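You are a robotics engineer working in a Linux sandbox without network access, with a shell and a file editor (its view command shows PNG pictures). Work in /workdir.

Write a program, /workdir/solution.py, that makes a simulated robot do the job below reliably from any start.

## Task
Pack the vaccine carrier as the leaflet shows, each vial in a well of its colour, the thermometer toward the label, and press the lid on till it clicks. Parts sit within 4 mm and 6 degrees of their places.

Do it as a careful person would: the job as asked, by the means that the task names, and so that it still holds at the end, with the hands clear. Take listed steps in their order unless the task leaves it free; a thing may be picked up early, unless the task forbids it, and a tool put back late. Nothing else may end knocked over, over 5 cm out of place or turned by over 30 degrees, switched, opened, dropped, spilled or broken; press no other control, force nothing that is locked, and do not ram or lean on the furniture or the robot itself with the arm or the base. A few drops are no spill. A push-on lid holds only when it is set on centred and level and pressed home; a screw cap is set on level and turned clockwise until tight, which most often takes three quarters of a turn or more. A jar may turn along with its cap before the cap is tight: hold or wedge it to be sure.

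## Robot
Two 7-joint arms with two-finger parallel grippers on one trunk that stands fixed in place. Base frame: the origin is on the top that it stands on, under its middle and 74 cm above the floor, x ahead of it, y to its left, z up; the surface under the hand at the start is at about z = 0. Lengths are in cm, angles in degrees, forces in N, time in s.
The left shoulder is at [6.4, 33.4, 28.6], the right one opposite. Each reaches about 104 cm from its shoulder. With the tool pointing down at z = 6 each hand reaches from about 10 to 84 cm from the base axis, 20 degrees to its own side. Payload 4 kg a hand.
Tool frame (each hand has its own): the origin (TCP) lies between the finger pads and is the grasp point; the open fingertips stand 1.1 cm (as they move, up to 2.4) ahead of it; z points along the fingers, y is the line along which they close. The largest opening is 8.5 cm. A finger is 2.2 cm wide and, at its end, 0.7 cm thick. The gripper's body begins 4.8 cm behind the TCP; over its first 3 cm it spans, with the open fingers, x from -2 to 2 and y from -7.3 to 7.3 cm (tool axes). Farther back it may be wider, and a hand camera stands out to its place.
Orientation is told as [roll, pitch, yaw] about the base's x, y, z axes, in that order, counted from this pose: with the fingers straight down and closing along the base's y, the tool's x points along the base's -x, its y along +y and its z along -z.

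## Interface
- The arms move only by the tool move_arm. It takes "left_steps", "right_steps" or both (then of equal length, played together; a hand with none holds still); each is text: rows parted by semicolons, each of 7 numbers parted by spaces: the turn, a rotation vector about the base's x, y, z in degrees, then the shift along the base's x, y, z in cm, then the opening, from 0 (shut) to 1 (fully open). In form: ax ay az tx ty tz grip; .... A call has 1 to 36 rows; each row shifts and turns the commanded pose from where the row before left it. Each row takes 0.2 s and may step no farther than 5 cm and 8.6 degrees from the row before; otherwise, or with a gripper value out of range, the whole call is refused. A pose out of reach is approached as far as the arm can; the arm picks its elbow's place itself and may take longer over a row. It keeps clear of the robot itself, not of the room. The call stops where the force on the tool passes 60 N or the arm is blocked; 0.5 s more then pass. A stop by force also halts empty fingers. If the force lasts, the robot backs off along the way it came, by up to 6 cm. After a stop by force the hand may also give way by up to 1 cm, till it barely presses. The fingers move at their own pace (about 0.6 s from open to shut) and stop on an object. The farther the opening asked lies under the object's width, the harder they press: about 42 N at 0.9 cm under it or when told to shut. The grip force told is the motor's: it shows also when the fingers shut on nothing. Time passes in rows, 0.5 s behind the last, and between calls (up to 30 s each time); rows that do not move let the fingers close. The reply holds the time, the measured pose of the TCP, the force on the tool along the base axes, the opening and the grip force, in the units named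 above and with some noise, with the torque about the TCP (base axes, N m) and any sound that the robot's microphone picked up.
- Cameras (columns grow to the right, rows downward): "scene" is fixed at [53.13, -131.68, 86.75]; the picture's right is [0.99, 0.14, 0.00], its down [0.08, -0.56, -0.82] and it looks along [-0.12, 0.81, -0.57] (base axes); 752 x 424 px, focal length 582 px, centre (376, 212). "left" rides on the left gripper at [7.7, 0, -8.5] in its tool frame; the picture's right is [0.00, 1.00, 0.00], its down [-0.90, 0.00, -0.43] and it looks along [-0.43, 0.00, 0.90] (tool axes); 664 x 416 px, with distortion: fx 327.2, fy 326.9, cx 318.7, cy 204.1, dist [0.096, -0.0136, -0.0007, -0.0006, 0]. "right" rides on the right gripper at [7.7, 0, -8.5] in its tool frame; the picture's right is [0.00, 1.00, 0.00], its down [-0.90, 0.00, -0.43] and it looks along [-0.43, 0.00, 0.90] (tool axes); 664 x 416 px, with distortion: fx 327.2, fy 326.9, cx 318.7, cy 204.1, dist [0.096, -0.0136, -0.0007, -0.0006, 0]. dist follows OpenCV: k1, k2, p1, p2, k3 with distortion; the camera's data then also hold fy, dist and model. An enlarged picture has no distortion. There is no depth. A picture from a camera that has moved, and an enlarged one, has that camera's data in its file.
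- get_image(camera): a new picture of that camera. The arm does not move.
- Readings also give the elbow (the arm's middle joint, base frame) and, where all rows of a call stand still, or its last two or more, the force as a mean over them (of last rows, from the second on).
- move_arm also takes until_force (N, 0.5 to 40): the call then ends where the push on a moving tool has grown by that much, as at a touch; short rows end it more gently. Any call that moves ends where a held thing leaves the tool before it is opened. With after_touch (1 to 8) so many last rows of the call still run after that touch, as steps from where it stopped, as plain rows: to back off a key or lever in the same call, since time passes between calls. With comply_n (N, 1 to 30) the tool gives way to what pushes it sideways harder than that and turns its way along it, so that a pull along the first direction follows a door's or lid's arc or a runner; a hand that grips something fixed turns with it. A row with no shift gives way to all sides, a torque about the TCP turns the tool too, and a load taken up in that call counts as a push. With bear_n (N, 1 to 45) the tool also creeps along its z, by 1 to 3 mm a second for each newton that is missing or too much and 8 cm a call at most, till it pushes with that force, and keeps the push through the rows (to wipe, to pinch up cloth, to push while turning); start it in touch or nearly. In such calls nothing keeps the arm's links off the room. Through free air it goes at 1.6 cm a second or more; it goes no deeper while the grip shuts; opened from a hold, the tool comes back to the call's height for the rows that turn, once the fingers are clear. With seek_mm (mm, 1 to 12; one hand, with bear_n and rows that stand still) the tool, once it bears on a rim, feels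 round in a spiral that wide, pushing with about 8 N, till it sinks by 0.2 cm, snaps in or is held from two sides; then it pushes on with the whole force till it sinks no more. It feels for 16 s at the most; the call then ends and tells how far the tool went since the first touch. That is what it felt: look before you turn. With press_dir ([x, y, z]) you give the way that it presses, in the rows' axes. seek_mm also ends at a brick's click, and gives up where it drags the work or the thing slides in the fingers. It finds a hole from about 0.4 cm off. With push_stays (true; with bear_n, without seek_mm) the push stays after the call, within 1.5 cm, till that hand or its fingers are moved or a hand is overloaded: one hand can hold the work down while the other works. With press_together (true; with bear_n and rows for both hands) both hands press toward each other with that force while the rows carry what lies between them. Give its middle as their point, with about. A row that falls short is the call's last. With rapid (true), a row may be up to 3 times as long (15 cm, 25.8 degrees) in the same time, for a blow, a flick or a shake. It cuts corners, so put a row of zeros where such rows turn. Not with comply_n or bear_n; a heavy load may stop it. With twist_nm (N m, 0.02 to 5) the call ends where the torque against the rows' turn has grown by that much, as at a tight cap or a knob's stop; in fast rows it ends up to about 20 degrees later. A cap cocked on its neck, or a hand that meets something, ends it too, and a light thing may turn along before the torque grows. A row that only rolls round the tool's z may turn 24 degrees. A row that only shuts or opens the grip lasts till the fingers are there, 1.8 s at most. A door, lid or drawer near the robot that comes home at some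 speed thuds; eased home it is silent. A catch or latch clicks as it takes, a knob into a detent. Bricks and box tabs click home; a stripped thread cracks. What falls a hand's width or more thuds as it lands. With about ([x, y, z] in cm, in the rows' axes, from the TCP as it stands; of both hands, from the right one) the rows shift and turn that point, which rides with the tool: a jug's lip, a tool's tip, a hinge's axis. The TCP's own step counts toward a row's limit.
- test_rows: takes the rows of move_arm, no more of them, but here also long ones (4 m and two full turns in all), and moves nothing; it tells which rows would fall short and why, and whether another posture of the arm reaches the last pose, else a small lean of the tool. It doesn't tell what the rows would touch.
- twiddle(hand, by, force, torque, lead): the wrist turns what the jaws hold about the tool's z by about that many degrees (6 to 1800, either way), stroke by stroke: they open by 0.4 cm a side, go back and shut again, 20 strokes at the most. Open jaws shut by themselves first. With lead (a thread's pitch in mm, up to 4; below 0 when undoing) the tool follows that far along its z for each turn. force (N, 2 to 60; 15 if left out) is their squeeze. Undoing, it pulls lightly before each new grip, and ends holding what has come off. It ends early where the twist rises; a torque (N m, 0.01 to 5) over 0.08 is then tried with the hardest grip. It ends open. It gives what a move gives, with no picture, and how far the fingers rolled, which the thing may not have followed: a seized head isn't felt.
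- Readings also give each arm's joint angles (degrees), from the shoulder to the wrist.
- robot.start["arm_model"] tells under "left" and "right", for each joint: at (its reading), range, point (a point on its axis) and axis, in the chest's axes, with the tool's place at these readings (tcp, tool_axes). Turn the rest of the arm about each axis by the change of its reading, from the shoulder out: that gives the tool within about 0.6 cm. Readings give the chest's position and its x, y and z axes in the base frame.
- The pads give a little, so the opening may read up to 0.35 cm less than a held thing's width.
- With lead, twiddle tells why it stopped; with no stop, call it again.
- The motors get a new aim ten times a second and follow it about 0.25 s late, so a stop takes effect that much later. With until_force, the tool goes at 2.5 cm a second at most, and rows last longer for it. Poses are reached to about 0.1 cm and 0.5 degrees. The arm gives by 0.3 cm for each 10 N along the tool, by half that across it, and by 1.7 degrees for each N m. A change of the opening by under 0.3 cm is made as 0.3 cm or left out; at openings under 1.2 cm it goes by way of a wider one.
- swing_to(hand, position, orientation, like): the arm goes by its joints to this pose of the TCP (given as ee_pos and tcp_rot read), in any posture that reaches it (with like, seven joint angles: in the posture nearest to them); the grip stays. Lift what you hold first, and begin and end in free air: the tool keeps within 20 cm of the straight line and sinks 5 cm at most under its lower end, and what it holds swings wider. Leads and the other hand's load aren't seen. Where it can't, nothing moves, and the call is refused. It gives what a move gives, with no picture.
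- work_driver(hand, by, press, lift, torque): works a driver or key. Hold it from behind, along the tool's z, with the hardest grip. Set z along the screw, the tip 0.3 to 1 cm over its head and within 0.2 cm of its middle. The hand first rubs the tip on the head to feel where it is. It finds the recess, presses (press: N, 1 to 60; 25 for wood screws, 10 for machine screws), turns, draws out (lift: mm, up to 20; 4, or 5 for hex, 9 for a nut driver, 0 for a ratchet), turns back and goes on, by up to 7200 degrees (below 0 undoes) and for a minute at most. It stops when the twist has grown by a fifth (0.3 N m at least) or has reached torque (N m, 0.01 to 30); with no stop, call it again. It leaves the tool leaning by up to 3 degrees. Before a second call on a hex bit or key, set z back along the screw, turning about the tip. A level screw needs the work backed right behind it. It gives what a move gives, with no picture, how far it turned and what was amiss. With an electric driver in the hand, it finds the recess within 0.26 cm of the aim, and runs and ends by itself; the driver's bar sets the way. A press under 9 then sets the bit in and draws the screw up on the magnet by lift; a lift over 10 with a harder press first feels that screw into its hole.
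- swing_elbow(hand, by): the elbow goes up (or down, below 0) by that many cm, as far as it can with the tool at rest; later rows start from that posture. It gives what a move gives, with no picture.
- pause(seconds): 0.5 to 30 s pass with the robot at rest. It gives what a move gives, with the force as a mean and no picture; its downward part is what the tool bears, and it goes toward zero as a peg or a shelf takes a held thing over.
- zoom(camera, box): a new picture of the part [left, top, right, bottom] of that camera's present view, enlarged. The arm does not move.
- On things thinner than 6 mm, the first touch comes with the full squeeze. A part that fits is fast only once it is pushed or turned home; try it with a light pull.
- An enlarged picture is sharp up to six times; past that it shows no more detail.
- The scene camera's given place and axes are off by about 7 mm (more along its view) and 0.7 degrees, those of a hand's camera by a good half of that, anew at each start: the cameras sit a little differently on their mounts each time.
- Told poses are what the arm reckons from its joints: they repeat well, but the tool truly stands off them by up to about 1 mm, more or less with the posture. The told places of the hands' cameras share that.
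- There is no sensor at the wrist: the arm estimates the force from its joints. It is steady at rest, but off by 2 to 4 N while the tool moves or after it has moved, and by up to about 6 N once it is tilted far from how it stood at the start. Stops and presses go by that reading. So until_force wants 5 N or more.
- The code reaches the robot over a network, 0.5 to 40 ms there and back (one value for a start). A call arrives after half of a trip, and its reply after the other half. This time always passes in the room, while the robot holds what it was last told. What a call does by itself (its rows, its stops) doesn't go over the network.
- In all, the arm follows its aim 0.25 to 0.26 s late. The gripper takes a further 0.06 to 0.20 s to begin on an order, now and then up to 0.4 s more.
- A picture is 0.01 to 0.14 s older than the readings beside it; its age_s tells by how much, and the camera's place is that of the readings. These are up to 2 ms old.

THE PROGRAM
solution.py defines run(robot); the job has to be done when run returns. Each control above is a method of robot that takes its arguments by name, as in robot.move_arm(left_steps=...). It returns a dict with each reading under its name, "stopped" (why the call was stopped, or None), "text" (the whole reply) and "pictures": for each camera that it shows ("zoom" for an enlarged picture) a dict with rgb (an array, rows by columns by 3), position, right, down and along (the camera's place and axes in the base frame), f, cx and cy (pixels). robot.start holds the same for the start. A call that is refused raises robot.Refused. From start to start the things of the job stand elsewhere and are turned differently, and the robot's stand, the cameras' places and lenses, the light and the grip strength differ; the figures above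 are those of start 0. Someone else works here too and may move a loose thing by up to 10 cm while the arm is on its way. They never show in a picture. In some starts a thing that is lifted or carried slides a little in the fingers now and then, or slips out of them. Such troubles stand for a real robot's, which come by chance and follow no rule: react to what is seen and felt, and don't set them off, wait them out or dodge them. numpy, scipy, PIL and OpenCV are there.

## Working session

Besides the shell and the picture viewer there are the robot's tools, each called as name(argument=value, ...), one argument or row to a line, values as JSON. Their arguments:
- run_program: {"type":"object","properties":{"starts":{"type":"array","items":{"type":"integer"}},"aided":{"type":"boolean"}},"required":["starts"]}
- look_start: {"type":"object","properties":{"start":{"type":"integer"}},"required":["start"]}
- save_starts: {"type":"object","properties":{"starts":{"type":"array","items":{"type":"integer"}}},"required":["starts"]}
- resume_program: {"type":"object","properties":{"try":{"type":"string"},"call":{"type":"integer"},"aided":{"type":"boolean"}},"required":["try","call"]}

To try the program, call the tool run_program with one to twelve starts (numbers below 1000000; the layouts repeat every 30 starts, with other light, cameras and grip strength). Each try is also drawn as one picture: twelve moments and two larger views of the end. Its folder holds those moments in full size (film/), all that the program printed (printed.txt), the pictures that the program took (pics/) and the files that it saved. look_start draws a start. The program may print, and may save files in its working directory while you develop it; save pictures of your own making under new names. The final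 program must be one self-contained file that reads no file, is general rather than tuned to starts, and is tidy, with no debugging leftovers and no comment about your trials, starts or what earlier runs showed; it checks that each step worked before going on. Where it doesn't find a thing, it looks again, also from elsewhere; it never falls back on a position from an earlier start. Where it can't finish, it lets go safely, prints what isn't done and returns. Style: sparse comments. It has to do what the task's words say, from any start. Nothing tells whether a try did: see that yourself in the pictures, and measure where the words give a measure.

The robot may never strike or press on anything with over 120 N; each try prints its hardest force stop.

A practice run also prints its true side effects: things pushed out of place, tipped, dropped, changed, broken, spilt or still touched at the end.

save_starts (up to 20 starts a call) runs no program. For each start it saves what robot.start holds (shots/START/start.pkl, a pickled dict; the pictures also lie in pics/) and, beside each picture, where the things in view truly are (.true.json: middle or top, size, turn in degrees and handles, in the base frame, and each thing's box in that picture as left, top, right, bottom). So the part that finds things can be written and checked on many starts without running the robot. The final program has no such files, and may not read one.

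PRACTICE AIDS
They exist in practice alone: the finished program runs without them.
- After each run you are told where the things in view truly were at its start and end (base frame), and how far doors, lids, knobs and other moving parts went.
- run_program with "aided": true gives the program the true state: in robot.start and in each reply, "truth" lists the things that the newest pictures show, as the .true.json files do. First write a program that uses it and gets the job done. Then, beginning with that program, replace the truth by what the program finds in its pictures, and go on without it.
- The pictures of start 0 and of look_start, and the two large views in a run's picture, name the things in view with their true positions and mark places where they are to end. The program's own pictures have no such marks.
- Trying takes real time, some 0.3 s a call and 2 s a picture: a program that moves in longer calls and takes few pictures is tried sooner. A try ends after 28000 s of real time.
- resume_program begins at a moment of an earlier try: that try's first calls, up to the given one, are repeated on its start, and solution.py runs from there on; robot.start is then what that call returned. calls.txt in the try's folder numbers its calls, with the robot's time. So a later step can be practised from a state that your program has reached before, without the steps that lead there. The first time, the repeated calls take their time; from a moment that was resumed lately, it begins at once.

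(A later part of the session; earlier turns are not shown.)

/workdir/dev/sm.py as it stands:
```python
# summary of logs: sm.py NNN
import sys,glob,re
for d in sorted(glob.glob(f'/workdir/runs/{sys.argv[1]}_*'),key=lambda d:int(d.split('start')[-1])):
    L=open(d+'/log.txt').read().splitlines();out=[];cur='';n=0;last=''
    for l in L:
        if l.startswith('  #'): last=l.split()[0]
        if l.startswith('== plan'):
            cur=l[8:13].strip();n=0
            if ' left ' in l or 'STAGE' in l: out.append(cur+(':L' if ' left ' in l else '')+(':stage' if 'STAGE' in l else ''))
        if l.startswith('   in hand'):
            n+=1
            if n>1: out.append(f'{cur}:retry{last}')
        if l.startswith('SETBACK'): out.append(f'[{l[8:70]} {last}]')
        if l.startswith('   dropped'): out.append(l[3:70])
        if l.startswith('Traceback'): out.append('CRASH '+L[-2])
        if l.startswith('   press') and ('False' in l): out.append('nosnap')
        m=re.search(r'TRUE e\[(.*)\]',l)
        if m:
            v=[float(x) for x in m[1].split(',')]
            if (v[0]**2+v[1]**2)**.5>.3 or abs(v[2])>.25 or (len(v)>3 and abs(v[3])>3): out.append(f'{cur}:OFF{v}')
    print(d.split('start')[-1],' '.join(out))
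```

run_program(
  starts=[154,155,156,157,158,159,160,161,162,163,164,165],
)

```text
start 154: the program ran to its end; ended at 721 s after 417 calls; force stops 0; side effects: none; picture: runs/069_start154/film.png
truly, at the start (base frame, cm): ice pack middle [49.9, -23.5, 5.2], turned 43.0 degrees; ice pack middle [54.0, -27.9, 5.2], turned 43.0 degrees; ice pack middle [58.0, -32.4, 5.2], turned 43.0 degrees; ice pack middle [70.1, -45.5, 4.8], turned 61.0 degrees; vial insert middle [15.3, -6.2, 3.6], turned -18.0 degrees; vaccine vial middle [25.4, 4.0, 2.5], turned 175.0 degrees; vaccine vial middle [25.5, 17.5, 2.5], turned -64.0 degrees; diluent vial middle [17.5, 14.3, 2.5], turned -137.0 degrees; diluent vial middle [11.9, 15.9, 2.5], turned 50.0 degrees; thermometer middle [10.5, 5.3, 3.4], turned 34.0 degrees; foam pad middle [42.0, -38.0, 1.7], turned -140.0 degrees; carrier lid middle [43.5, 8.9, 4.6], turned -44.0 degrees; vaccine carrier middle [31.5, -18.0, 4.9], turned -45.0 degrees; ice pack rack middle [56.0, -30.1, 1.3], turned -47.0 degrees; leaflet middle [73.5, -20.4, 13.3], turned -49.0 degrees
truly, at the end (base frame, cm): ice pack middle [26.7, -13.2, 6.8], turned 45.0 degrees; ice pack middle [26.8, -22.9, 6.8], turned -45.0 degrees; ice pack middle [36.4, -22.8, 6.8], turned -135.0 degrees; ice pack middle [36.3, -13.1, 6.8], turned 135.0 degrees; foam pad middle [31.3, -17.9, 11.4], turned 135.0 degrees; carrier lid middle [31.5, -18.0, 13.3], turned 135.0 degrees; vaccine carrier middle [31.5, -18.0, 4.9], turned -45.0 degrees; ice pack rack middle [56.0, -30.1, 1.3], turned -48.0 degrees
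Setback: the ice pack slipped out of the fingers.
The carrier is packed and its lid has clicked shut.

start 155: the program ran to its end; ended at 727 s after 424 calls; force stops 0; side effects: none; picture: runs/069_start155/film.png
truly, at the start (base frame, cm): ice pack middle [50.2, -16.2, 5.2], turned 47.0 degrees; ice pack middle [47.5, 2.0, 4.8], turned 58.0 degrees; ice pack middle [59.0, -24.4, 5.2], turned 47.0 degrees; ice pack middle [61.7, -42.8, 4.8], turned -7.0 degrees; vial insert middle [20.1, 2.9, 3.6], turned -38.0 degrees; vaccine vial middle [8.6, 10.8, 2.5], turned 79.0 degrees; vaccine vial middle [26.4, -26.0, 2.5], turned 136.0 degrees; diluent vial middle [24.7, 12.0, 2.5], turned -164.0 degrees; diluent vial middle [38.3, 2.2, 2.5], turned 162.0 degrees; thermometer middle [11.9, 6.9, 3.4], turned 9.0 degrees; foam pad middle [47.3, -32.6, 1.7], turned -160.0 degrees; carrier lid middle [41.9, 20.0, 4.6], turned -55.0 degrees; vaccine carrier middle [31.5, -11.0, 4.9], turned -45.0 degrees; leaflet middle [73.6, -11.6, 13.3], turned -51.0 degrees; ice pack rack middle [56.8, -22.4, 1.3], turned -43.0 degrees
truly, at the end (base frame, cm): ice pack middle [26.7, -6.1, 6.8], turned 45.0 degrees; ice pack middle [36.3, -6.1, 6.8], turned 135.0 degrees; ice pack middle [36.3, -15.7, 6.8], turned -135.0 degrees; ice pack middle [26.6, -15.7, 6.8], turned 135.0 degrees; vial insert middle [31.6, -10.8, 5.6], turned -45.0 degrees; vaccine vial middle [31.5, -7.0, 4.9], turned 18.0 degrees; vaccine vial middle [27.7, -10.8, 4.9], turned -88.0 degrees; diluent vial middle [31.5, -14.7, 4.9], turned -75.0 degrees; diluent vial middle [35.3, -10.8, 4.9], turned -78.0 degrees; thermometer middle [29.3, -13.0, 5.8], turned 45.0 degrees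; foam pad middle [31.5, -11.0, 11.4], turned 45.0 degrees; carrier lid middle [31.5, -11.0, 13.3], turned 135.0 degrees; vaccine carrier middle [31.5, -11.0, 4.9], turned -45.0 degrees; ice pack rack middle [56.8, -22.4, 1.3], turned -43.0 degrees
The carrier is packed and its lid has clicked shut.

start 156: the program ran to its end; ended at 722 s after 405 calls; force stops 0; side effects: none; picture: runs/069_start156/film.png
truly, at the start (base frame, cm): ice pack middle [48.5, -17.6, 5.2], turned 45.0 degrees; ice pack middle [65.2, -45.9, 4.8], turned -20.0 degrees; ice pack middle [57.0, -26.1, 5.2], turned 45.0 degrees; ice pack middle [48.5, -42.3, 4.8], turned -87.0 degrees; vial insert middle [11.6, -17.1, 3.6], turned 118.0 degrees; vaccine vial middle [34.4, 27.7, 2.5], turned 92.0 degrees; vaccine vial middle [23.1, 6.9, 2.5], turned -25.0 degrees; diluent vial middle [17.9, 8.5, 2.5], turned 78.0 degrees; diluent vial middle [25.5, 11.7, 2.5], turned -60.0 degrees; thermometer middle [15.2, 17.6, 3.4], turned 20.0 degrees; foam pad middle [26.8, -31.3, 1.7], turned -129.0 degrees; carrier lid middle [44.3, 14.9, 4.6], turned -50.0 degrees; ice pack rack middle [54.8, -23.9, 1.3], turned -45.0 degrees; vaccine carrier middle [31.5, -11.0, 4.9], turned -45.0 degrees; leaflet middle [71.6, -10.5, 13.3], turned -49.0 degrees
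truly, at the end (base frame, cm): ice pack middle [26.7, -6.1, 6.8], turned 45.0 degrees; ice pack middle [26.7, -15.8, 6.8], turned 135.0 degrees; ice pack middle [36.3, -15.8, 6.8], turned -135.0 degrees; ice pack middle [36.3, -6.0, 6.8], turned -45.0 degrees; vial insert middle [31.5, -10.9, 5.6], turned -45.0 degrees; diluent vial middle [35.3, -11.0, 4.9], turned -87.0 degrees; foam pad middle [31.5, -11.0, 11.4], turned -45.0 degrees; carrier lid middle [31.5, -11.0, 13.3], turned 135.0 degrees; vaccine carrier middle [31.5, -11.0, 4.9], turned -45.0 degrees; ice pack rack middle [54.8, -23.9, 1.3], turned -45.0 degrees
The carrier is packed and its lid has clicked shut.

start 157: the program ran to its end; ended at 819 s after 468 calls; force stops 0; side effects: none; picture: runs/069_start157/film.png
truly, at the start (base frame, cm): ice pack middle [50.1, -22.8, 5.2], turned 42.0 degrees; ice pack middle [67.8, -44.9, 4.8], turned -60.0 degrees; ice pack middle [58.1, -31.7, 5.2], turned 42.0 degrees; ice pack middle [60.1, -49.3, 4.8], turned 155.0 degrees; vial insert middle [13.0, -4.2, 3.6], turned 123.0 degrees; vaccine vial middle [24.7, 14.8, 2.5], turned 180.0 degrees; vaccine vial middle [53.2, -3.3, 2.5], turned -169.0 degrees; diluent vial middle [13.5, -29.4, 2.5], turned -42.0 degrees; diluent vial middle [33.5, 22.0, 2.5], turned -4.0 degrees; thermometer middle [17.4, 12.9, 3.4], turned -4.0 degrees; foam pad middle [41.5, -40.4, 1.7], turned 85.0 degrees; carrier lid middle [42.7, 9.2, 4.6], turned -43.0 degrees; ice pack rack middle [56.1, -29.5, 1.3], turned -48.0 degrees; leaflet middle [73.6, -18.6, 13.3], turned -51.0 degrees; vaccine carrier middle [31.5, -18.0, 4.9], turned -45.0 degrees
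truly, at the end (base frame, cm): ice pack middle [36.2, -13.2, 6.8], turned 135.0 degrees; ice pack middle [26.7, -13.2, 6.8], turned -135.0 degrees; vaccine vial middle [27.6, -17.9, 4.9], turned 40.0 degrees; carrier lid middle [31.5, -18.0, 13.3], turned 135.0 degrees; vaccine carrier middle [31.5, -18.0, 4.9], turned -45.0 degrees; ice pack rack middle [56.1, -29.5, 1.3], turned -48.0 degrees
Setback: the ice pack slipped out of the fingers.
Setback: the ice pack slipped out of the fingers.
The carrier is packed and its lid has clicked shut.

start 158: the program ran to its end; ended at 1258 s after 663 calls; force stops 0; side effects: none; picture: runs/069_start158/film.png
truly, at the start (base frame, cm): ice pack middle [54.9, -0.2, 4.8], turned 66.0 degrees; ice pack middle [54.1, -26.5, 5.2], turned 48.0 degrees; ice pack middle [51.2, -46.8, 4.8], turned 119.0 degrees; ice pack middle [69.4, -48.8, 4.8], turned -7.0 degrees; vial insert middle [12.5, -7.7, 3.6], turned -31.0 degrees; vaccine vial middle [48.9, -8.5, 2.5], turned -157.0 degrees; vaccine vial middle [10.4, 9.4, 2.5], turned -164.0 degrees; diluent vial middle [51.5, 6.4, 2.5], turned 45.0 degrees; diluent vial middle [40.8, -3.8, 2.5], turned 68.0 degrees; thermometer middle [19.6, 6.8, 3.4], turned -10.0 degrees; foam pad middle [34.2, -44.2, 1.7], turned -62.0 degrees; carrier lid middle [38.1, 17.6, 4.6], turned 134.0 degrees; vaccine carrier middle [31.5, -18.0, 4.9], turned -45.0 degrees; ice pack rack middle [56.3, -28.5, 1.3], turned -42.0 degrees; leaflet middle [74.1, -19.3, 13.3], turned -52.0 degrees
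truly, at the end (base frame, cm): ice pack middle [36.3, -22.9, 6.8], turned 45.0 degrees; ice pack middle [36.3, -13.1, 6.8], turned -45.0 degrees; ice pack middle [26.7, -13.1, 6.8], turned -135.0 degrees; ice pack middle [26.6, -22.7, 6.8], turned 135.0 degrees; vaccine vial middle [27.8, -17.9, 4.9], turned 56.0 degrees; diluent vial middle [31.5, -21.7, 4.9], turned -1.0 degrees; diluent vial middle [35.4, -17.9, 4.9], turned 146.0 degrees; foam pad middle [31.3, -17.9, 11.4], turned 45.0 degrees; carrier lid middle [31.5, -18.0, 13.3], turned -45.0 degrees; vaccine carrier middle [31.5, -18.0, 4.9], turned -45.0 degrees; ice pack rack middle [56.3, -28.5, 1.3], turned -42.0 degrees
Setback: the ice pack slipped out of the fingers.
Setback: an ice pack lay on its side.
Setback: an ice pack lay on its side.
Setback: an ice pack lay on its side.
Setback: an ice pack lay on its side.
Setback: the vial insert is not where it was.
Setback: the foam pad slipped out of the fingers.
The carrier is packed and its lid has clicked shut.

start 159: the program ran to its end; ended at 962 s after 508 calls; force stops 0; side effects: none; picture: runs/069_start159/film.png
truly, at the start (base frame, cm): ice pack middle [50.5, -1.3, 4.8], turned 174.0 degrees; ice pack middle [44.0, -50.4, 4.8], turned 89.0 degrees; ice pack middle [58.7, -31.6, 5.2], turned 46.0 degrees; ice pack middle [65.3, -48.5, 4.8], turned -149.0 degrees; vial insert middle [11.7, -6.2, 3.6], turned -45.0 degrees; vaccine vial middle [46.9, -8.3, 2.5], turned -54.0 degrees; vaccine vial middle [24.2, 4.7, 2.5], turned -88.0 degrees; diluent vial middle [11.9, 16.5, 2.5], turned -103.0 degrees; diluent vial middle [22.8, -30.4, 2.5], turned -30.0 degrees; thermometer middle [8.2, 7.6, 3.4],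 turned 17.0 degrees; foam pad middle [38.0, -37.7, 1.7], turned 128.0 degrees; carrier lid middle [37.2, 14.7, 4.6], turned 143.0 degrees; ice pack rack middle [56.6, -29.5, 1.3], turned -44.0 degrees; vaccine carrier middle [31.5, -18.0, 4.9], turned -45.0 degrees; leaflet middle [73.7, -19.8, 13.3], turned -51.0 degrees
truly, at the end (base frame, cm): ice pack middle [36.4, -13.2, 6.8], turned 135.0 degrees; ice pack middle [36.3, -22.9, 6.8], turned 45.0 degrees; ice pack middle [26.7, -13.2, 6.8], turned 45.0 degrees; ice pack middle [26.6, -22.8, 6.8], turned -45.0 degrees; vial insert middle [31.5, -17.9, 5.6], turned -46.0 degrees; vaccine vial middle [31.5, -14.1, 4.9], turned 110.0 degrees; vaccine vial middle [27.6, -17.8, 4.9], turned 101.0 degrees; diluent vial middle [31.4, -21.7, 4.9], turned -13.0 degrees; diluent vial middle [35.3, -18.0, 4.9], turned 101.0 degrees; foam pad middle [31.4, -18.1, 11.4], turned 45.0 degrees; carrier lid middle [31.5, -18.0, 13.3], turned -45.0 degrees; vaccine carrier middle [31.5, -18.0, 4.9], turned -45.0 degrees; ice pack rack middle [56.6, -29.5, 1.3], turned -44.0 degrees
Setback: the ice pack slipped out of the fingers.
Setback: the ice pack is not where it was.
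Setback: the foam pad slipped out of the fingers.
The carrier is packed and its lid has clicked shut.

start 160: the program ran to its end; ended at 981 s after 516 calls; force stops 0; side effects: none; picture: runs/069_start160/film.png
truly, at the start (base frame, cm): ice pack middle [46.9, -26.2, 5.2], turned 43.0 degrees; ice pack middle [51.0, -30.5, 5.2], turned 43.0 degrees; ice pack middle [55.2, -34.9, 5.2], turned 43.0 degrees; ice pack middle [65.8, -45.6, 4.8], turned -8.0 degrees; vial insert middle [10.4, -11.6, 3.6], turned 150.0 degrees; vaccine vial middle [42.8, -16.9, 2.5], turned 141.0 degrees; vaccine vial middle [16.5, -0.5, 2.5], turned 38.0 degrees; diluent vial middle [16.0, 14.3, 2.5], turned -124.0 degrees; diluent vial middle [56.4, -0.3, 2.5], turned 152.0 degrees; thermometer middle [13.8, 7.4, 3.4], turned 42.0 degrees; foam pad middle [39.9, -52.9, 1.7], turned 58.0 degrees; carrier lid middle [35.2, 8.5, 4.6], turned -51.0 degrees; ice pack rack middle [53.1, -32.7, 1.3], turned -47.0 degrees; vaccine carrier middle [27.9, -21.6, 4.9], turned -45.0 degrees; leaflet middle [70.4, -22.8, 13.3], turned -50.0 degrees
truly, at the end (base frame, cm): ice pack middle [32.8, -16.7, 6.8], turned 135.0 degrees; ice pack middle [23.2, -16.7, 6.8], turned -135.0 degrees; ice pack middle [32.8, -26.4, 6.8], turned -135.0 degrees; ice pack middle [23.2, -26.4, 6.8], turned 135.0 degrees; vaccine vial middle [27.8, -17.7, 4.9], turned 8.0 degrees; diluent vial middle [31.6, -21.5, 4.9], turned 169.0 degrees; foam pad middle [27.9, -21.5, 11.4], turned -45.0 degrees; carrier lid middle [27.9, -21.6, 13.3], turned 135.0 degrees; vaccine carrier middle [27.9, -21.6, 4.9], turned -45.0 degrees; ice pack rack middle [52.5, -31.9, 1.3], turned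 -47.0 degrees
Setback: the ice pack slipped out of the fingers.
Setback: an ice pack lay on its side.
Setback: an ice pack lay on its side.
The carrier is packed and its lid has clicked shut.

start 161: the program ran to its end; ended at 699 s after 408 calls; force stops 0; side effects: none; picture: runs/069_start161/film.png
truly, at the start (base frame, cm): ice pack middle [46.3, -26.7, 5.2], turned 38.0 degrees; ice pack middle [49.9, -31.4, 5.2], turned 38.0 degrees; ice pack middle [60.3, -53.7, 4.8], turned -146.0 degrees; ice pack middle [57.2, -40.9, 5.2], turned 38.0 degrees; vial insert middle [13.0, -7.5, 3.6], turned -47.0 degrees; vaccine vial middle [48.6, -14.3, 2.5], turned -19.0 degrees; vaccine vial middle [27.2, 20.7, 2.5], turned 151.0 degrees; diluent vial middle [8.0, 1.3, 2.5], turned -159.0 degrees; diluent vial middle [26.8, 3.7, 2.5], turned 46.0 degrees; thermometer middle [17.4, 4.4, 3.4], turned 45.0 degrees; foam pad middle [30.3, -45.6, 1.7], turned -79.0 degrees; carrier lid middle [41.1, 10.0, 4.6], turned -51.0 degrees; ice pack rack middle [51.8, -33.8, 1.3], turned -52.0 degrees; vaccine carrier middle [31.5, -18.0, 4.9], turned -45.0 degrees; leaflet middle [77.4, -23.7, 13.3], turned -53.0 degrees
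truly, at the end (base frame, cm): ice pack middle [26.6, -13.3, 6.8], turned 45.0 degrees; ice pack middle [26.7, -22.9, 6.8], turned -45.0 degrees; ice pack middle [36.3, -13.2, 6.8], turned -45.0 degrees; vaccine vial middle [27.7, -17.9, 4.9], turned -96.0 degrees; carrier lid middle [31.5, -18.0, 13.3], turned 135.0 degrees; vaccine carrier middle [31.5, -18.0, 4.9], turned -45.0 degrees; ice pack rack middle [51.8, -33.8, 1.3], turned -52.0 degrees
Setback: the lid is not where it was.
The carrier is packed and its lid has clicked shut.

start 162: the program ran to its end; ended at 673 s after 394 calls; force stops 0; side effects: none; picture: runs/069_start162/film.png
truly, at the start (base frame, cm): ice pack middle [49.0, -25.0, 5.2], turned 49.0 degrees; ice pack middle [53.5, -28.9, 5.2], turned 49.0 degrees; ice pack middle [64.5, -51.4, 4.8], turned 70.0 degrees; ice pack middle [62.6, -36.8, 5.2], turned 49.0 degrees; vial insert middle [14.2, -9.7, 3.6], turned -43.0 degrees; vaccine vial middle [48.6, -4.8, 2.5], turned 133.0 degrees; vaccine vial middle [23.4, 17.7, 2.5], turned 77.0 degrees; diluent vial middle [8.8, -2.8, 2.5], turned -55.0 degrees; diluent vial middle [14.3, 17.8, 2.5], turned -150.0 degrees; thermometer middle [16.3, 0.5, 3.4], turned 23.0 degrees; foam pad middle [40.2, -41.2, 1.7], turned -70.0 degrees; carrier lid middle [43.8, 12.6, 4.6], turned 42.0 degrees; ice pack rack middle [55.8, -30.9, 1.3], turned -41.0 degrees; vaccine carrier middle [31.5, -18.0, 4.9], turned -45.0 degrees; leaflet middle [76.7, -24.5, 13.3], turned -47.0 degrees
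truly, at the end (base frame, cm): ice pack middle [26.7, -22.8, 6.8], turned 135.0 degrees; ice pack middle [26.7, -13.1, 6.8], turned -135.0 degrees; ice pack middle [36.3, -22.8, 6.8], turned -135.0 degrees; vaccine vial middle [27.6, -17.9, 4.9], turned -148.0 degrees; carrier lid middle [31.5, -18.0, 13.3], turned 135.0 degrees; vaccine carrier middle [31.5, -18.0, 4.9], turned -45.0 degrees; ice pack rack middle [55.8, -30.9, 1.3], turned -41.0 degrees
The carrier is packed and its lid has clicked shut.

start 163: the program ran to its end; ended at 913 s after 472 calls; force stops 0; side effects: none; picture: runs/069_start163/film.png
truly, at the start (base frame, cm): ice pack middle [30.5, -39.7, 4.8], turned -70.0 degrees; ice pack middle [48.2, -41.4, 4.8], turned -150.0 degrees; ice pack middle [61.0, -49.5, 4.8], turned 28.0 degrees; ice pack middle [63.4, -34.8, 5.2], turned 44.0 degrees; vial insert middle [10.9, -12.5, 3.6], turned -34.0 degrees; vaccine vial middle [24.8, 19.2, 2.5], turned -124.0 degrees; vaccine vial middle [26.5, 2.4, 2.5], turned 64.0 degrees; diluent vial middle [21.8, -1.3, 2.5], turned -6.0 degrees; diluent vial middle [20.7, 12.2, 2.5], turned 160.0 degrees; thermometer middle [12.9, -0.9, 3.4], turned 35.0 degrees; foam pad middle [41.0, -34.5, 1.7], turned -38.0 degrees; carrier lid middle [40.5, 10.0, 4.6], turned -146.0 degrees; vaccine carrier middle [31.5, -18.0, 4.9], turned -45.0 degrees; ice pack rack middle [57.2, -28.3, 1.3], turned -46.0 degrees
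truly, at the end (base frame, cm): vial insert middle [31.6, -18.0, 5.6], turned -45.0 degrees; vaccine vial middle [31.6, -14.3, 4.9], turned -33.0 degrees; vaccine vial middle [27.7, -18.0, 4.9], turned -117.0 degrees; diluent vial middle [35.4, -18.0, 4.9], turned 34.0 degrees; diluent vial middle [31.5, -21.9, 4.9], turned 85.0 degrees; thermometer middle [29.3, -20.2, 5.8], turned 45.0 degrees; carrier lid middle [31.5, -18.0, 13.3], turned -45.0 degrees; vaccine carrier middle [31.5, -18.0, 4.9], turned -45.0 degrees; ice pack rack middle [57.2, -28.3, 1.3], turned -46.0 degrees
The carrier is packed and its lid has clicked shut.

start 164: the program ran to its end; ended at 678 s after 394 calls; force stops 0; side effects: none; picture: runs/069_start164/film.png
truly, at the start (base frame, cm): ice pack middle [50.6, -16.7, 5.2], turned 38.0 degrees; ice pack middle [54.3, -21.4, 5.2], turned 38.0 degrees; ice pack middle [58.0, -26.1, 5.2], turned 38.0 degrees; ice pack middle [49.6, -37.1, 4.8], turned -114.0 degrees; vial insert middle [14.4, 3.6, 3.6], turned -51.0 degrees; vaccine vial middle [26.5, 15.2, 2.5], turned -138.0 degrees; vaccine vial middle [23.4, 9.9, 2.5], turned 91.0 degrees; diluent vial middle [12.5, -15.3, 2.5], turned 165.0 degrees; diluent vial middle [29.3, 21.0, 2.5], turned 36.0 degrees; thermometer middle [18.9, 14.8, 3.4], turned -7.0 degrees; foam pad middle [38.3, -31.7, 1.7], turned -45.0 degrees; carrier lid middle [44.0, 11.6, 4.6], turned -137.0 degrees; ice pack rack middle [56.1, -23.8, 1.3], turned -52.0 degrees; vaccine carrier middle [31.5, -11.0, 4.9], turned -45.0 degrees; leaflet middle [73.0, -11.9, 13.3], turned -52.0 degrees
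truly, at the end (base frame, cm): ice pack middle [26.7, -6.1, 6.8], turned 45.0 degrees; ice pack middle [36.3, -15.8, 6.8], turned 45.0 degrees; ice pack middle [26.6, -15.9, 6.8], turned -45.0 degrees; ice pack middle [36.3, -6.2, 6.8], turned -45.0 degrees; vaccine vial middle [31.5, -7.3, 4.9], turned 163.0 degrees; vaccine vial middle [27.8, -11.1, 4.9], turned 102.0 degrees; diluent vial middle [35.3, -11.1, 4.9], turned -113.0 degrees; foam pad middle [31.3, -10.8, 11.4], turned 135.0 degrees; carrier lid middle [31.5, -11.0, 13.3], turned -45.0 degrees; vaccine carrier middle [31.5, -11.0, 4.9], turned -45.0 degrees; ice pack rack middle [56.1, -23.8, 1.3], turned -52.0 degrees
The carrier is packed and its lid has clicked shut.

start 165: the program ran to its end; ended at 1121 s after 559 calls; force stops 0; side effects: none; picture: runs/069_start165/film.png
truly, at the start (base frame, cm): ice pack middle [49.6, -18.8, 5.2], turned 48.0 degrees; ice pack middle [54.1, -22.8, 5.2], turned 48.0 degrees; ice pack middle [58.6, -26.7, 5.2], turned 48.0 degrees; ice pack middle [67.5, -39.9, 1.4], turned 50.0 degrees; vial insert middle [11.5, -5.2, 3.6], turned -56.0 degrees; vaccine vial middle [20.5, 13.4, 2.5], turned -41.0 degrees; vaccine vial middle [27.7, 22.0, 2.5], turned 2.0 degrees; diluent vial middle [7.4, 18.6, 2.5], turned -57.0 degrees; diluent vial middle [28.6, 29.1, 2.5], turned -7.0 degrees; thermometer middle [18.2, 7.8, 3.4], turned 47.0 degrees; foam pad middle [32.2, -37.7, 1.7], turned 174.0 degrees; carrier lid middle [44.2, 13.0, 4.6], turned 52.0 degrees; ice pack rack middle [56.3, -24.7, 1.3], turned -42.0 degrees; vaccine carrier middle [31.5, -11.0, 4.9], turned -45.0 degrees; leaflet middle [72.0, -11.4, 13.3], turned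 -54.0 degrees
truly, at the end (base frame, cm): ice pack middle [26.7, -6.1, 6.8], turned 45.0 degrees; ice pack middle [36.2, -6.1, 6.8], turned -45.0 degrees; ice pack middle [36.3, -15.7, 6.8], turned 45.0 degrees; ice pack middle [26.7, -15.9, 6.8], turned -45.0 degrees; vaccine vial middle [31.6, -7.3, 4.9], turned 77.0 degrees; diluent vial middle [31.6, -14.9, 4.9], turned -128.0 degrees; carrier lid middle [31.5, -11.0, 13.3], turned 135.0 degrees; vaccine carrier middle [31.5, -11.0, 4.9], turned -45.0 degrees; ice pack rack middle [56.4, -24.8, 1.3], turned -42.0 degrees
Setback: the ice pack slipped out of the fingers.
Setback: an ice pack lay on its side.
Setback: an ice pack lay on its side.
Setback: an ice pack lay on its side.
The carrier is packed and its lid has clicked shut.
```

```bash
cd /workdir/dev; python3 sm.py 069 | cut -c1-700; python3 ver.py 069
```

```text
154 dropped at [49.82, -23.57, 18.01] 0.0 17.2 [the ice pack slipped out of the fingers  #25]
155 vacci:L
156 foam:L
157 ice p:retry#17 dropped at [26.84, -13.2, 13.98] 0.0 31.1 [the ice pack slipped out of the fingers  #27] dropped at [56.01, -42.5, 24.1] 0.0 30.9 [the ice pack slipped out of the fingers  #39] dilue:stage
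158 dropped at [51.25, -46.92, 21.5] 0.0 18.3 [the ice pack slipped out of the fingers  #15] [an ice pack lay on its side  #43] [an ice pack lay on its side  #57] [an ice pack lay on its side  #71] [an ice pack lay on its side  #85] [the vial insert is not where it was  #101] vial:retry#115 vial:retry#116 vial:retry#117 vial:retry#118 dropped at [43.16, -42.34, 23.95] 1.12 0.0 [the foam pad slipped out of the fingers  #147]
159 dropped at [58.73, -31.67, 18.09] 0.0 23.7 [the ice pack slipped out of the fingers  #25] [the ice pack is not where it was  #39] dilue:L dropped at [38.39, -37.41, 13.75] 1.15 0.1 [the foam pad slipped out of the fingers  #96]
160 dropped at [65.53, -45.58, 18.58] 0.0 26.0 [the ice pack slipped out of the fingers  #30] [an ice pack lay on its side  #44] [an ice pack lay on its side  #57] vial:retry#80
161 [the lid is not where it was  #44]
162 
163 
164 therm:retry#62
165 dropped at [58.58, -26.87, 23.4] 0.0 22.4 [the ice pack slipped out of the fingers  #18] ice p:retry#49 [an ice pack lay on its side  #50] [an ice pack lay on its side  #67] [an ice pack lay on its side  #80]
```

View /tmp/v.png

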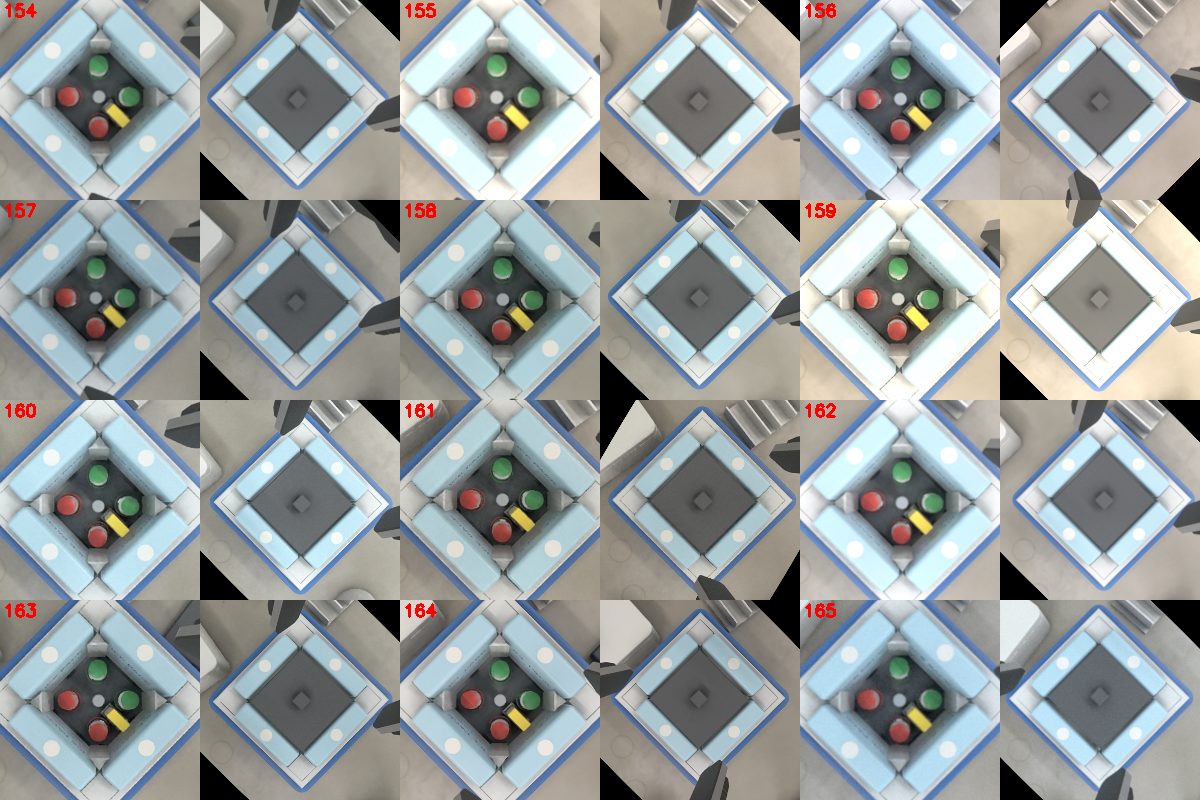

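```bash
cd /workdir/dev; f(){ grep -v "views_from\|found \|passed over\|stock" ../runs/069_start$1/log.txt | cut -c1-150; }; echo 157; f 157 | sed -n '4,32p'; echo 158; f 158 | grep -A42 "plan vial insert" | tail -43; echo 160; f 160 | grep -A20 "plan vial insert" | tail -15; echo 164;  f 164 | grep -A20 "plan thermo" | tail -15
```

```text
157
== plan ice pack [50.15, -22.84, 0.53] right 5.45 0 lean 0 0.0 tilt 0.0 
  #13 sight cpu 27.82 call 40 [3.0, 24.0, -14.0]
   sight 0.08 0.47 0.83 [102.0] 
  #14 sight cpu 28.04 call 42 [4.0, 30.0, -13.0]
   sight 0.06 0.49 0.99 [150.0] 
   grip 2.81 38.8
  #15 gripped_pose cpu 28.3 call 51 [5.0, 34.0, -11.0]
   gripped [-0.05, -0.07, -0.0] 0.94 [144.0] 
  #16 align cpu 28.44 call 55 [3.0, 16.0, -38.0]
   in hand [-0.03, 0.0, 0.05] [0.02, 0.16, -0.06] 0.94 [125.0] w 2.81 
   carrier [-0.01, -0.0] 0.04 0.98 [107.0]
   lower 6 0.83 [0.06, -0.04] [0.8, -2.5, -2.7] w 2.81
   lower 9 0.81 [-0.02, 0.04] [0.3, -2.2, -2.9] w 2.81
  #17 align cpu 28.63 call 66 [3.0, 16.0, -38.0]
   in hand [-0.0, 0.0, -0.62] [-0.22, -0.11, -0.18] 0.94 [126.0] w 2.81 
   carrier [-0.02, -0.03] -0.03 0.98 [108.0]
   lower 6 0.19 [0.03, -0.06] [1.8, -0.5, -3.1] w 2.81
   carrier [0.07, 0.04] 0.01 0.99 [133.0]
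   audit ice pack [0.02, -0.08, -0.0] [0.0, 0.0, -0.83] 0.8 [80.0] TRUE 
-- snapshot 76
== plan ice pack [67.84, -45.03, -0.0] right 5.45 0 lean 0 0.0 tilt 0.0 
  #19 sight cpu 29.7 call 81 [-18.0, 51.0, -22.0]
   sight 0.03 0.47 0.93 [99.0] 
  #20 sight cpu 29.85 call 83 [-20.0, 54.0, -22.0]
   sight 0.08 0.03 0.92 [150.0] 
   grip 2.81 38.7
  #21 gripped_pose cpu 30.02 call 91 [-20.0, 56.0, -21.0]
   gripped [-0.03, 0.04, -0.0] 0.72 [144.0] 
  #22 align cpu 30.15 call 95 [3.0, 8.0, -17.0]
158
== plan vial insert [6.52, -15.4, 0.0] right 4.81 0 lean -33 0.0 tilt 0.0 
  #111 sight cpu 230.54 call 354 [44.0, 25.0, -32.0]
   sight 0.04 0.16 0.83 [124.0] 
  #112 sight cpu 230.66 call 356 [48.0, 32.0, -30.0]
   sight 0.07 0.04 0.89 [222.0] 
   grip 1.41 25.2
  #113 gripped_pose cpu 230.8 call 362 [50.0, 37.0, -28.0]
   gripped [-0.08, 0.01, 0.05] 0.71 [217.0] 
  #114 align cpu 230.94 call 366 [21.0, 32.0, -22.0]
   in hand [-0.15, -0.01, 0.2] [-0.03, 0.31, 0.04] 0.96 [219.0] w 1.41 
   carrier [0.13, 0.03] -0.0 0.58 [122.0]
   lower 6 7.42 [0.03, 0.07] [-2.0, -0.6, 0.1] w 1.41
   lower 9 7.26 [0.04, 0.15] [1.7, 2.4, 1.8] w 1.41
  #115 align cpu 231.3 call 374 [21.0, 33.0, -22.0]
   in hand [-0.05, 0.02, 0.04] [1.0, -2.52, 0.11] 0.93 [227.0] w 1.41 
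   carrier [-0.2, 0.03] 0.35 0.57 [119.0]
   lower 6 7.49 [-0.04, -0.01] [0.9, -0.4, -0.8] w 1.41
   lower 9 7.26 [0.15, 0.04] [2.1, 0.2, -1.7] w 1.41
  #116 align cpu 231.66 call 384 [20.0, 30.0, -22.0]
   in hand [-0.03, -0.07, 0.04] [-1.46, -3.57, 0.04] 0.92 [238.0] w 1.41 
   carrier [0.22, -0.04] -0.23 0.54 [120.0]
   lower 6 7.44 [0.07, 0.16] [0.7, 0.5, -0.2] w 1.41
   lower 9 7.32 [0.0, 0.24] [0.0, 0.6, 1.2] w 1.41
  #117 align cpu 231.99 call 391 [20.0, 28.0, -22.0]
   in hand [-0.07, 0.1, 0.0] [1.0, -5.41, 0.26] 0.94 [221.0] w 1.41 
   carrier [-0.19, 0.01] 0.21 0.45 [106.0]
   lower 6 7.42 [0.07, 0.01] [2.0, -0.2, 0.3] w 1.41
   lower 9 7.2 [0.23, 0.05] [-0.2, -1.2, -2.9] w 1.41
  #118 align cpu 232.33 call 398 [18.0, 23.0, -23.0]
   in hand [-0.08, -0.11, 0.12] [-1.39, -6.02, 0.17] 0.83 [207.0] w 1.41 
   carrier [0.05, 0.0] -0.16 0.55 [138.0]
   lower 6 0.24 [-0.05, 0.07] [-0.7, -0.1, -1.3] w 1.41
   carrier [-0.04, -0.06] -0.13 0.85 [484.0]
   audit vial insert [-0.04, 0.1, 0.0] [-0.0, -0.0, -0.25] 0.98 [118.0] TRUE 
-- snapshot 408
== plan diluent vial [51.47, 6.43, 0.0] right 4.78 0 lean 27 0.0 tilt 0.0 
  #120 sight cpu 238.85 call 413 [55.0, 46.0, 1.0]
   sight 0.06 0.0 1.0 [16.0] 
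  #121 sight cpu 239.05 call 415 [56.0, 54.0, 2.0]
   sight 0.11 0.0 0.91 [32.0] 
   grip 2.39 24.7
  #122 gripped_pose cpu 239.19 call 424 [56.0, 57.0, 2.0]
   gripped [-0.0, -0.05, -0.0] 0.64 [39.0] 
160
  #78 gripped_pose cpu 159.7 call 280 [76.0, 22.0, -19.0]
   gripped [-0.02, -0.01, -0.0] 0.75 [155.0] 
  #79 align cpu 159.86 call 285 [29.0, 1.0, 17.0]
   in hand [-0.04, -0.02, 0.23] [-0.0, 0.06, -0.07] 0.9 [155.0] w 1.35 
   carrier [-0.06, -0.02] -0.01 0.87 [339.0]
   lower 6 0.87 [0.01, -0.01] [0.1, 0.2, 2.0] w 1.35
   lower 9 0.86 [-0.04, 0.0] [0.5, -0.4, 1.4] w 1.35
  #80 align cpu 160.15 call 293 [30.0, 2.0, 18.0]
   in hand [0.01, 0.0, -0.66] [0.12, -0.3, -0.14] 0.9 [152.0] w 1.35 
   carrier [0.02, -0.0] 0.07 0.91 [358.0]
   lower 6 0.22 [0.01, 0.01] [-0.7, 0.2, 1.0] w 1.35
   carrier [0.03, 0.01] -0.02 0.87 [491.0]
   audit vial insert [0.01, 0.04, 0.0] [-0.0, 0.0, 0.0] 0.95 [114.0] TRUE 
-- snapshot 303
== plan vaccine vial [16.51, -0.5, 0.0] right 3.7 0 lean -19 0.0 tilt 0.0 
164
  #60 gripped_pose cpu 74.79 call 309 [55.0, 44.0, -20.0]
   gripped [-0.19, 0.02, 0.04] 0.76 [45.0] 
  #61 align cpu 74.92 call 313 [18.0, 19.0, -29.0]
   in hand [-0.05, 0.0, 0.03] [-0.02, 0.26, -0.0] 0.61 [46.0] w 1.22 
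   carrier [-0.06, 0.13] -0.28 0.57 [342.0]
   wells [-0.01, 0.06] -0.4 0.55 [116.0]
   lower 6 1.76 [0.06, -0.01] [-0.5, -1.9, 1.7] w 1.22
   lower 9 1.76 [0.06, 0.0] [-0.1, -1.0, 2.9] w 1.22
  #62 align cpu 75.4 call 320 [19.0, 19.0, -28.0]
   in hand [-0.39, 0.03, 0.31] [0.05, 0.58, -0.0] 0.96 [50.0] w 1.22 
   carrier [0.02, -0.02] 0.07 0.59 [351.0]
   wells [-0.01, 0.02] -0.08 0.59 [112.0]
   lower 6 0.3 [0.01, 0.02] [1.5, -0.8, 1.9] w 1.22
   carrier [0.02, -0.1] 0.31 0.71 [470.0]
   audit thermometer [1.0] TRUE 
```

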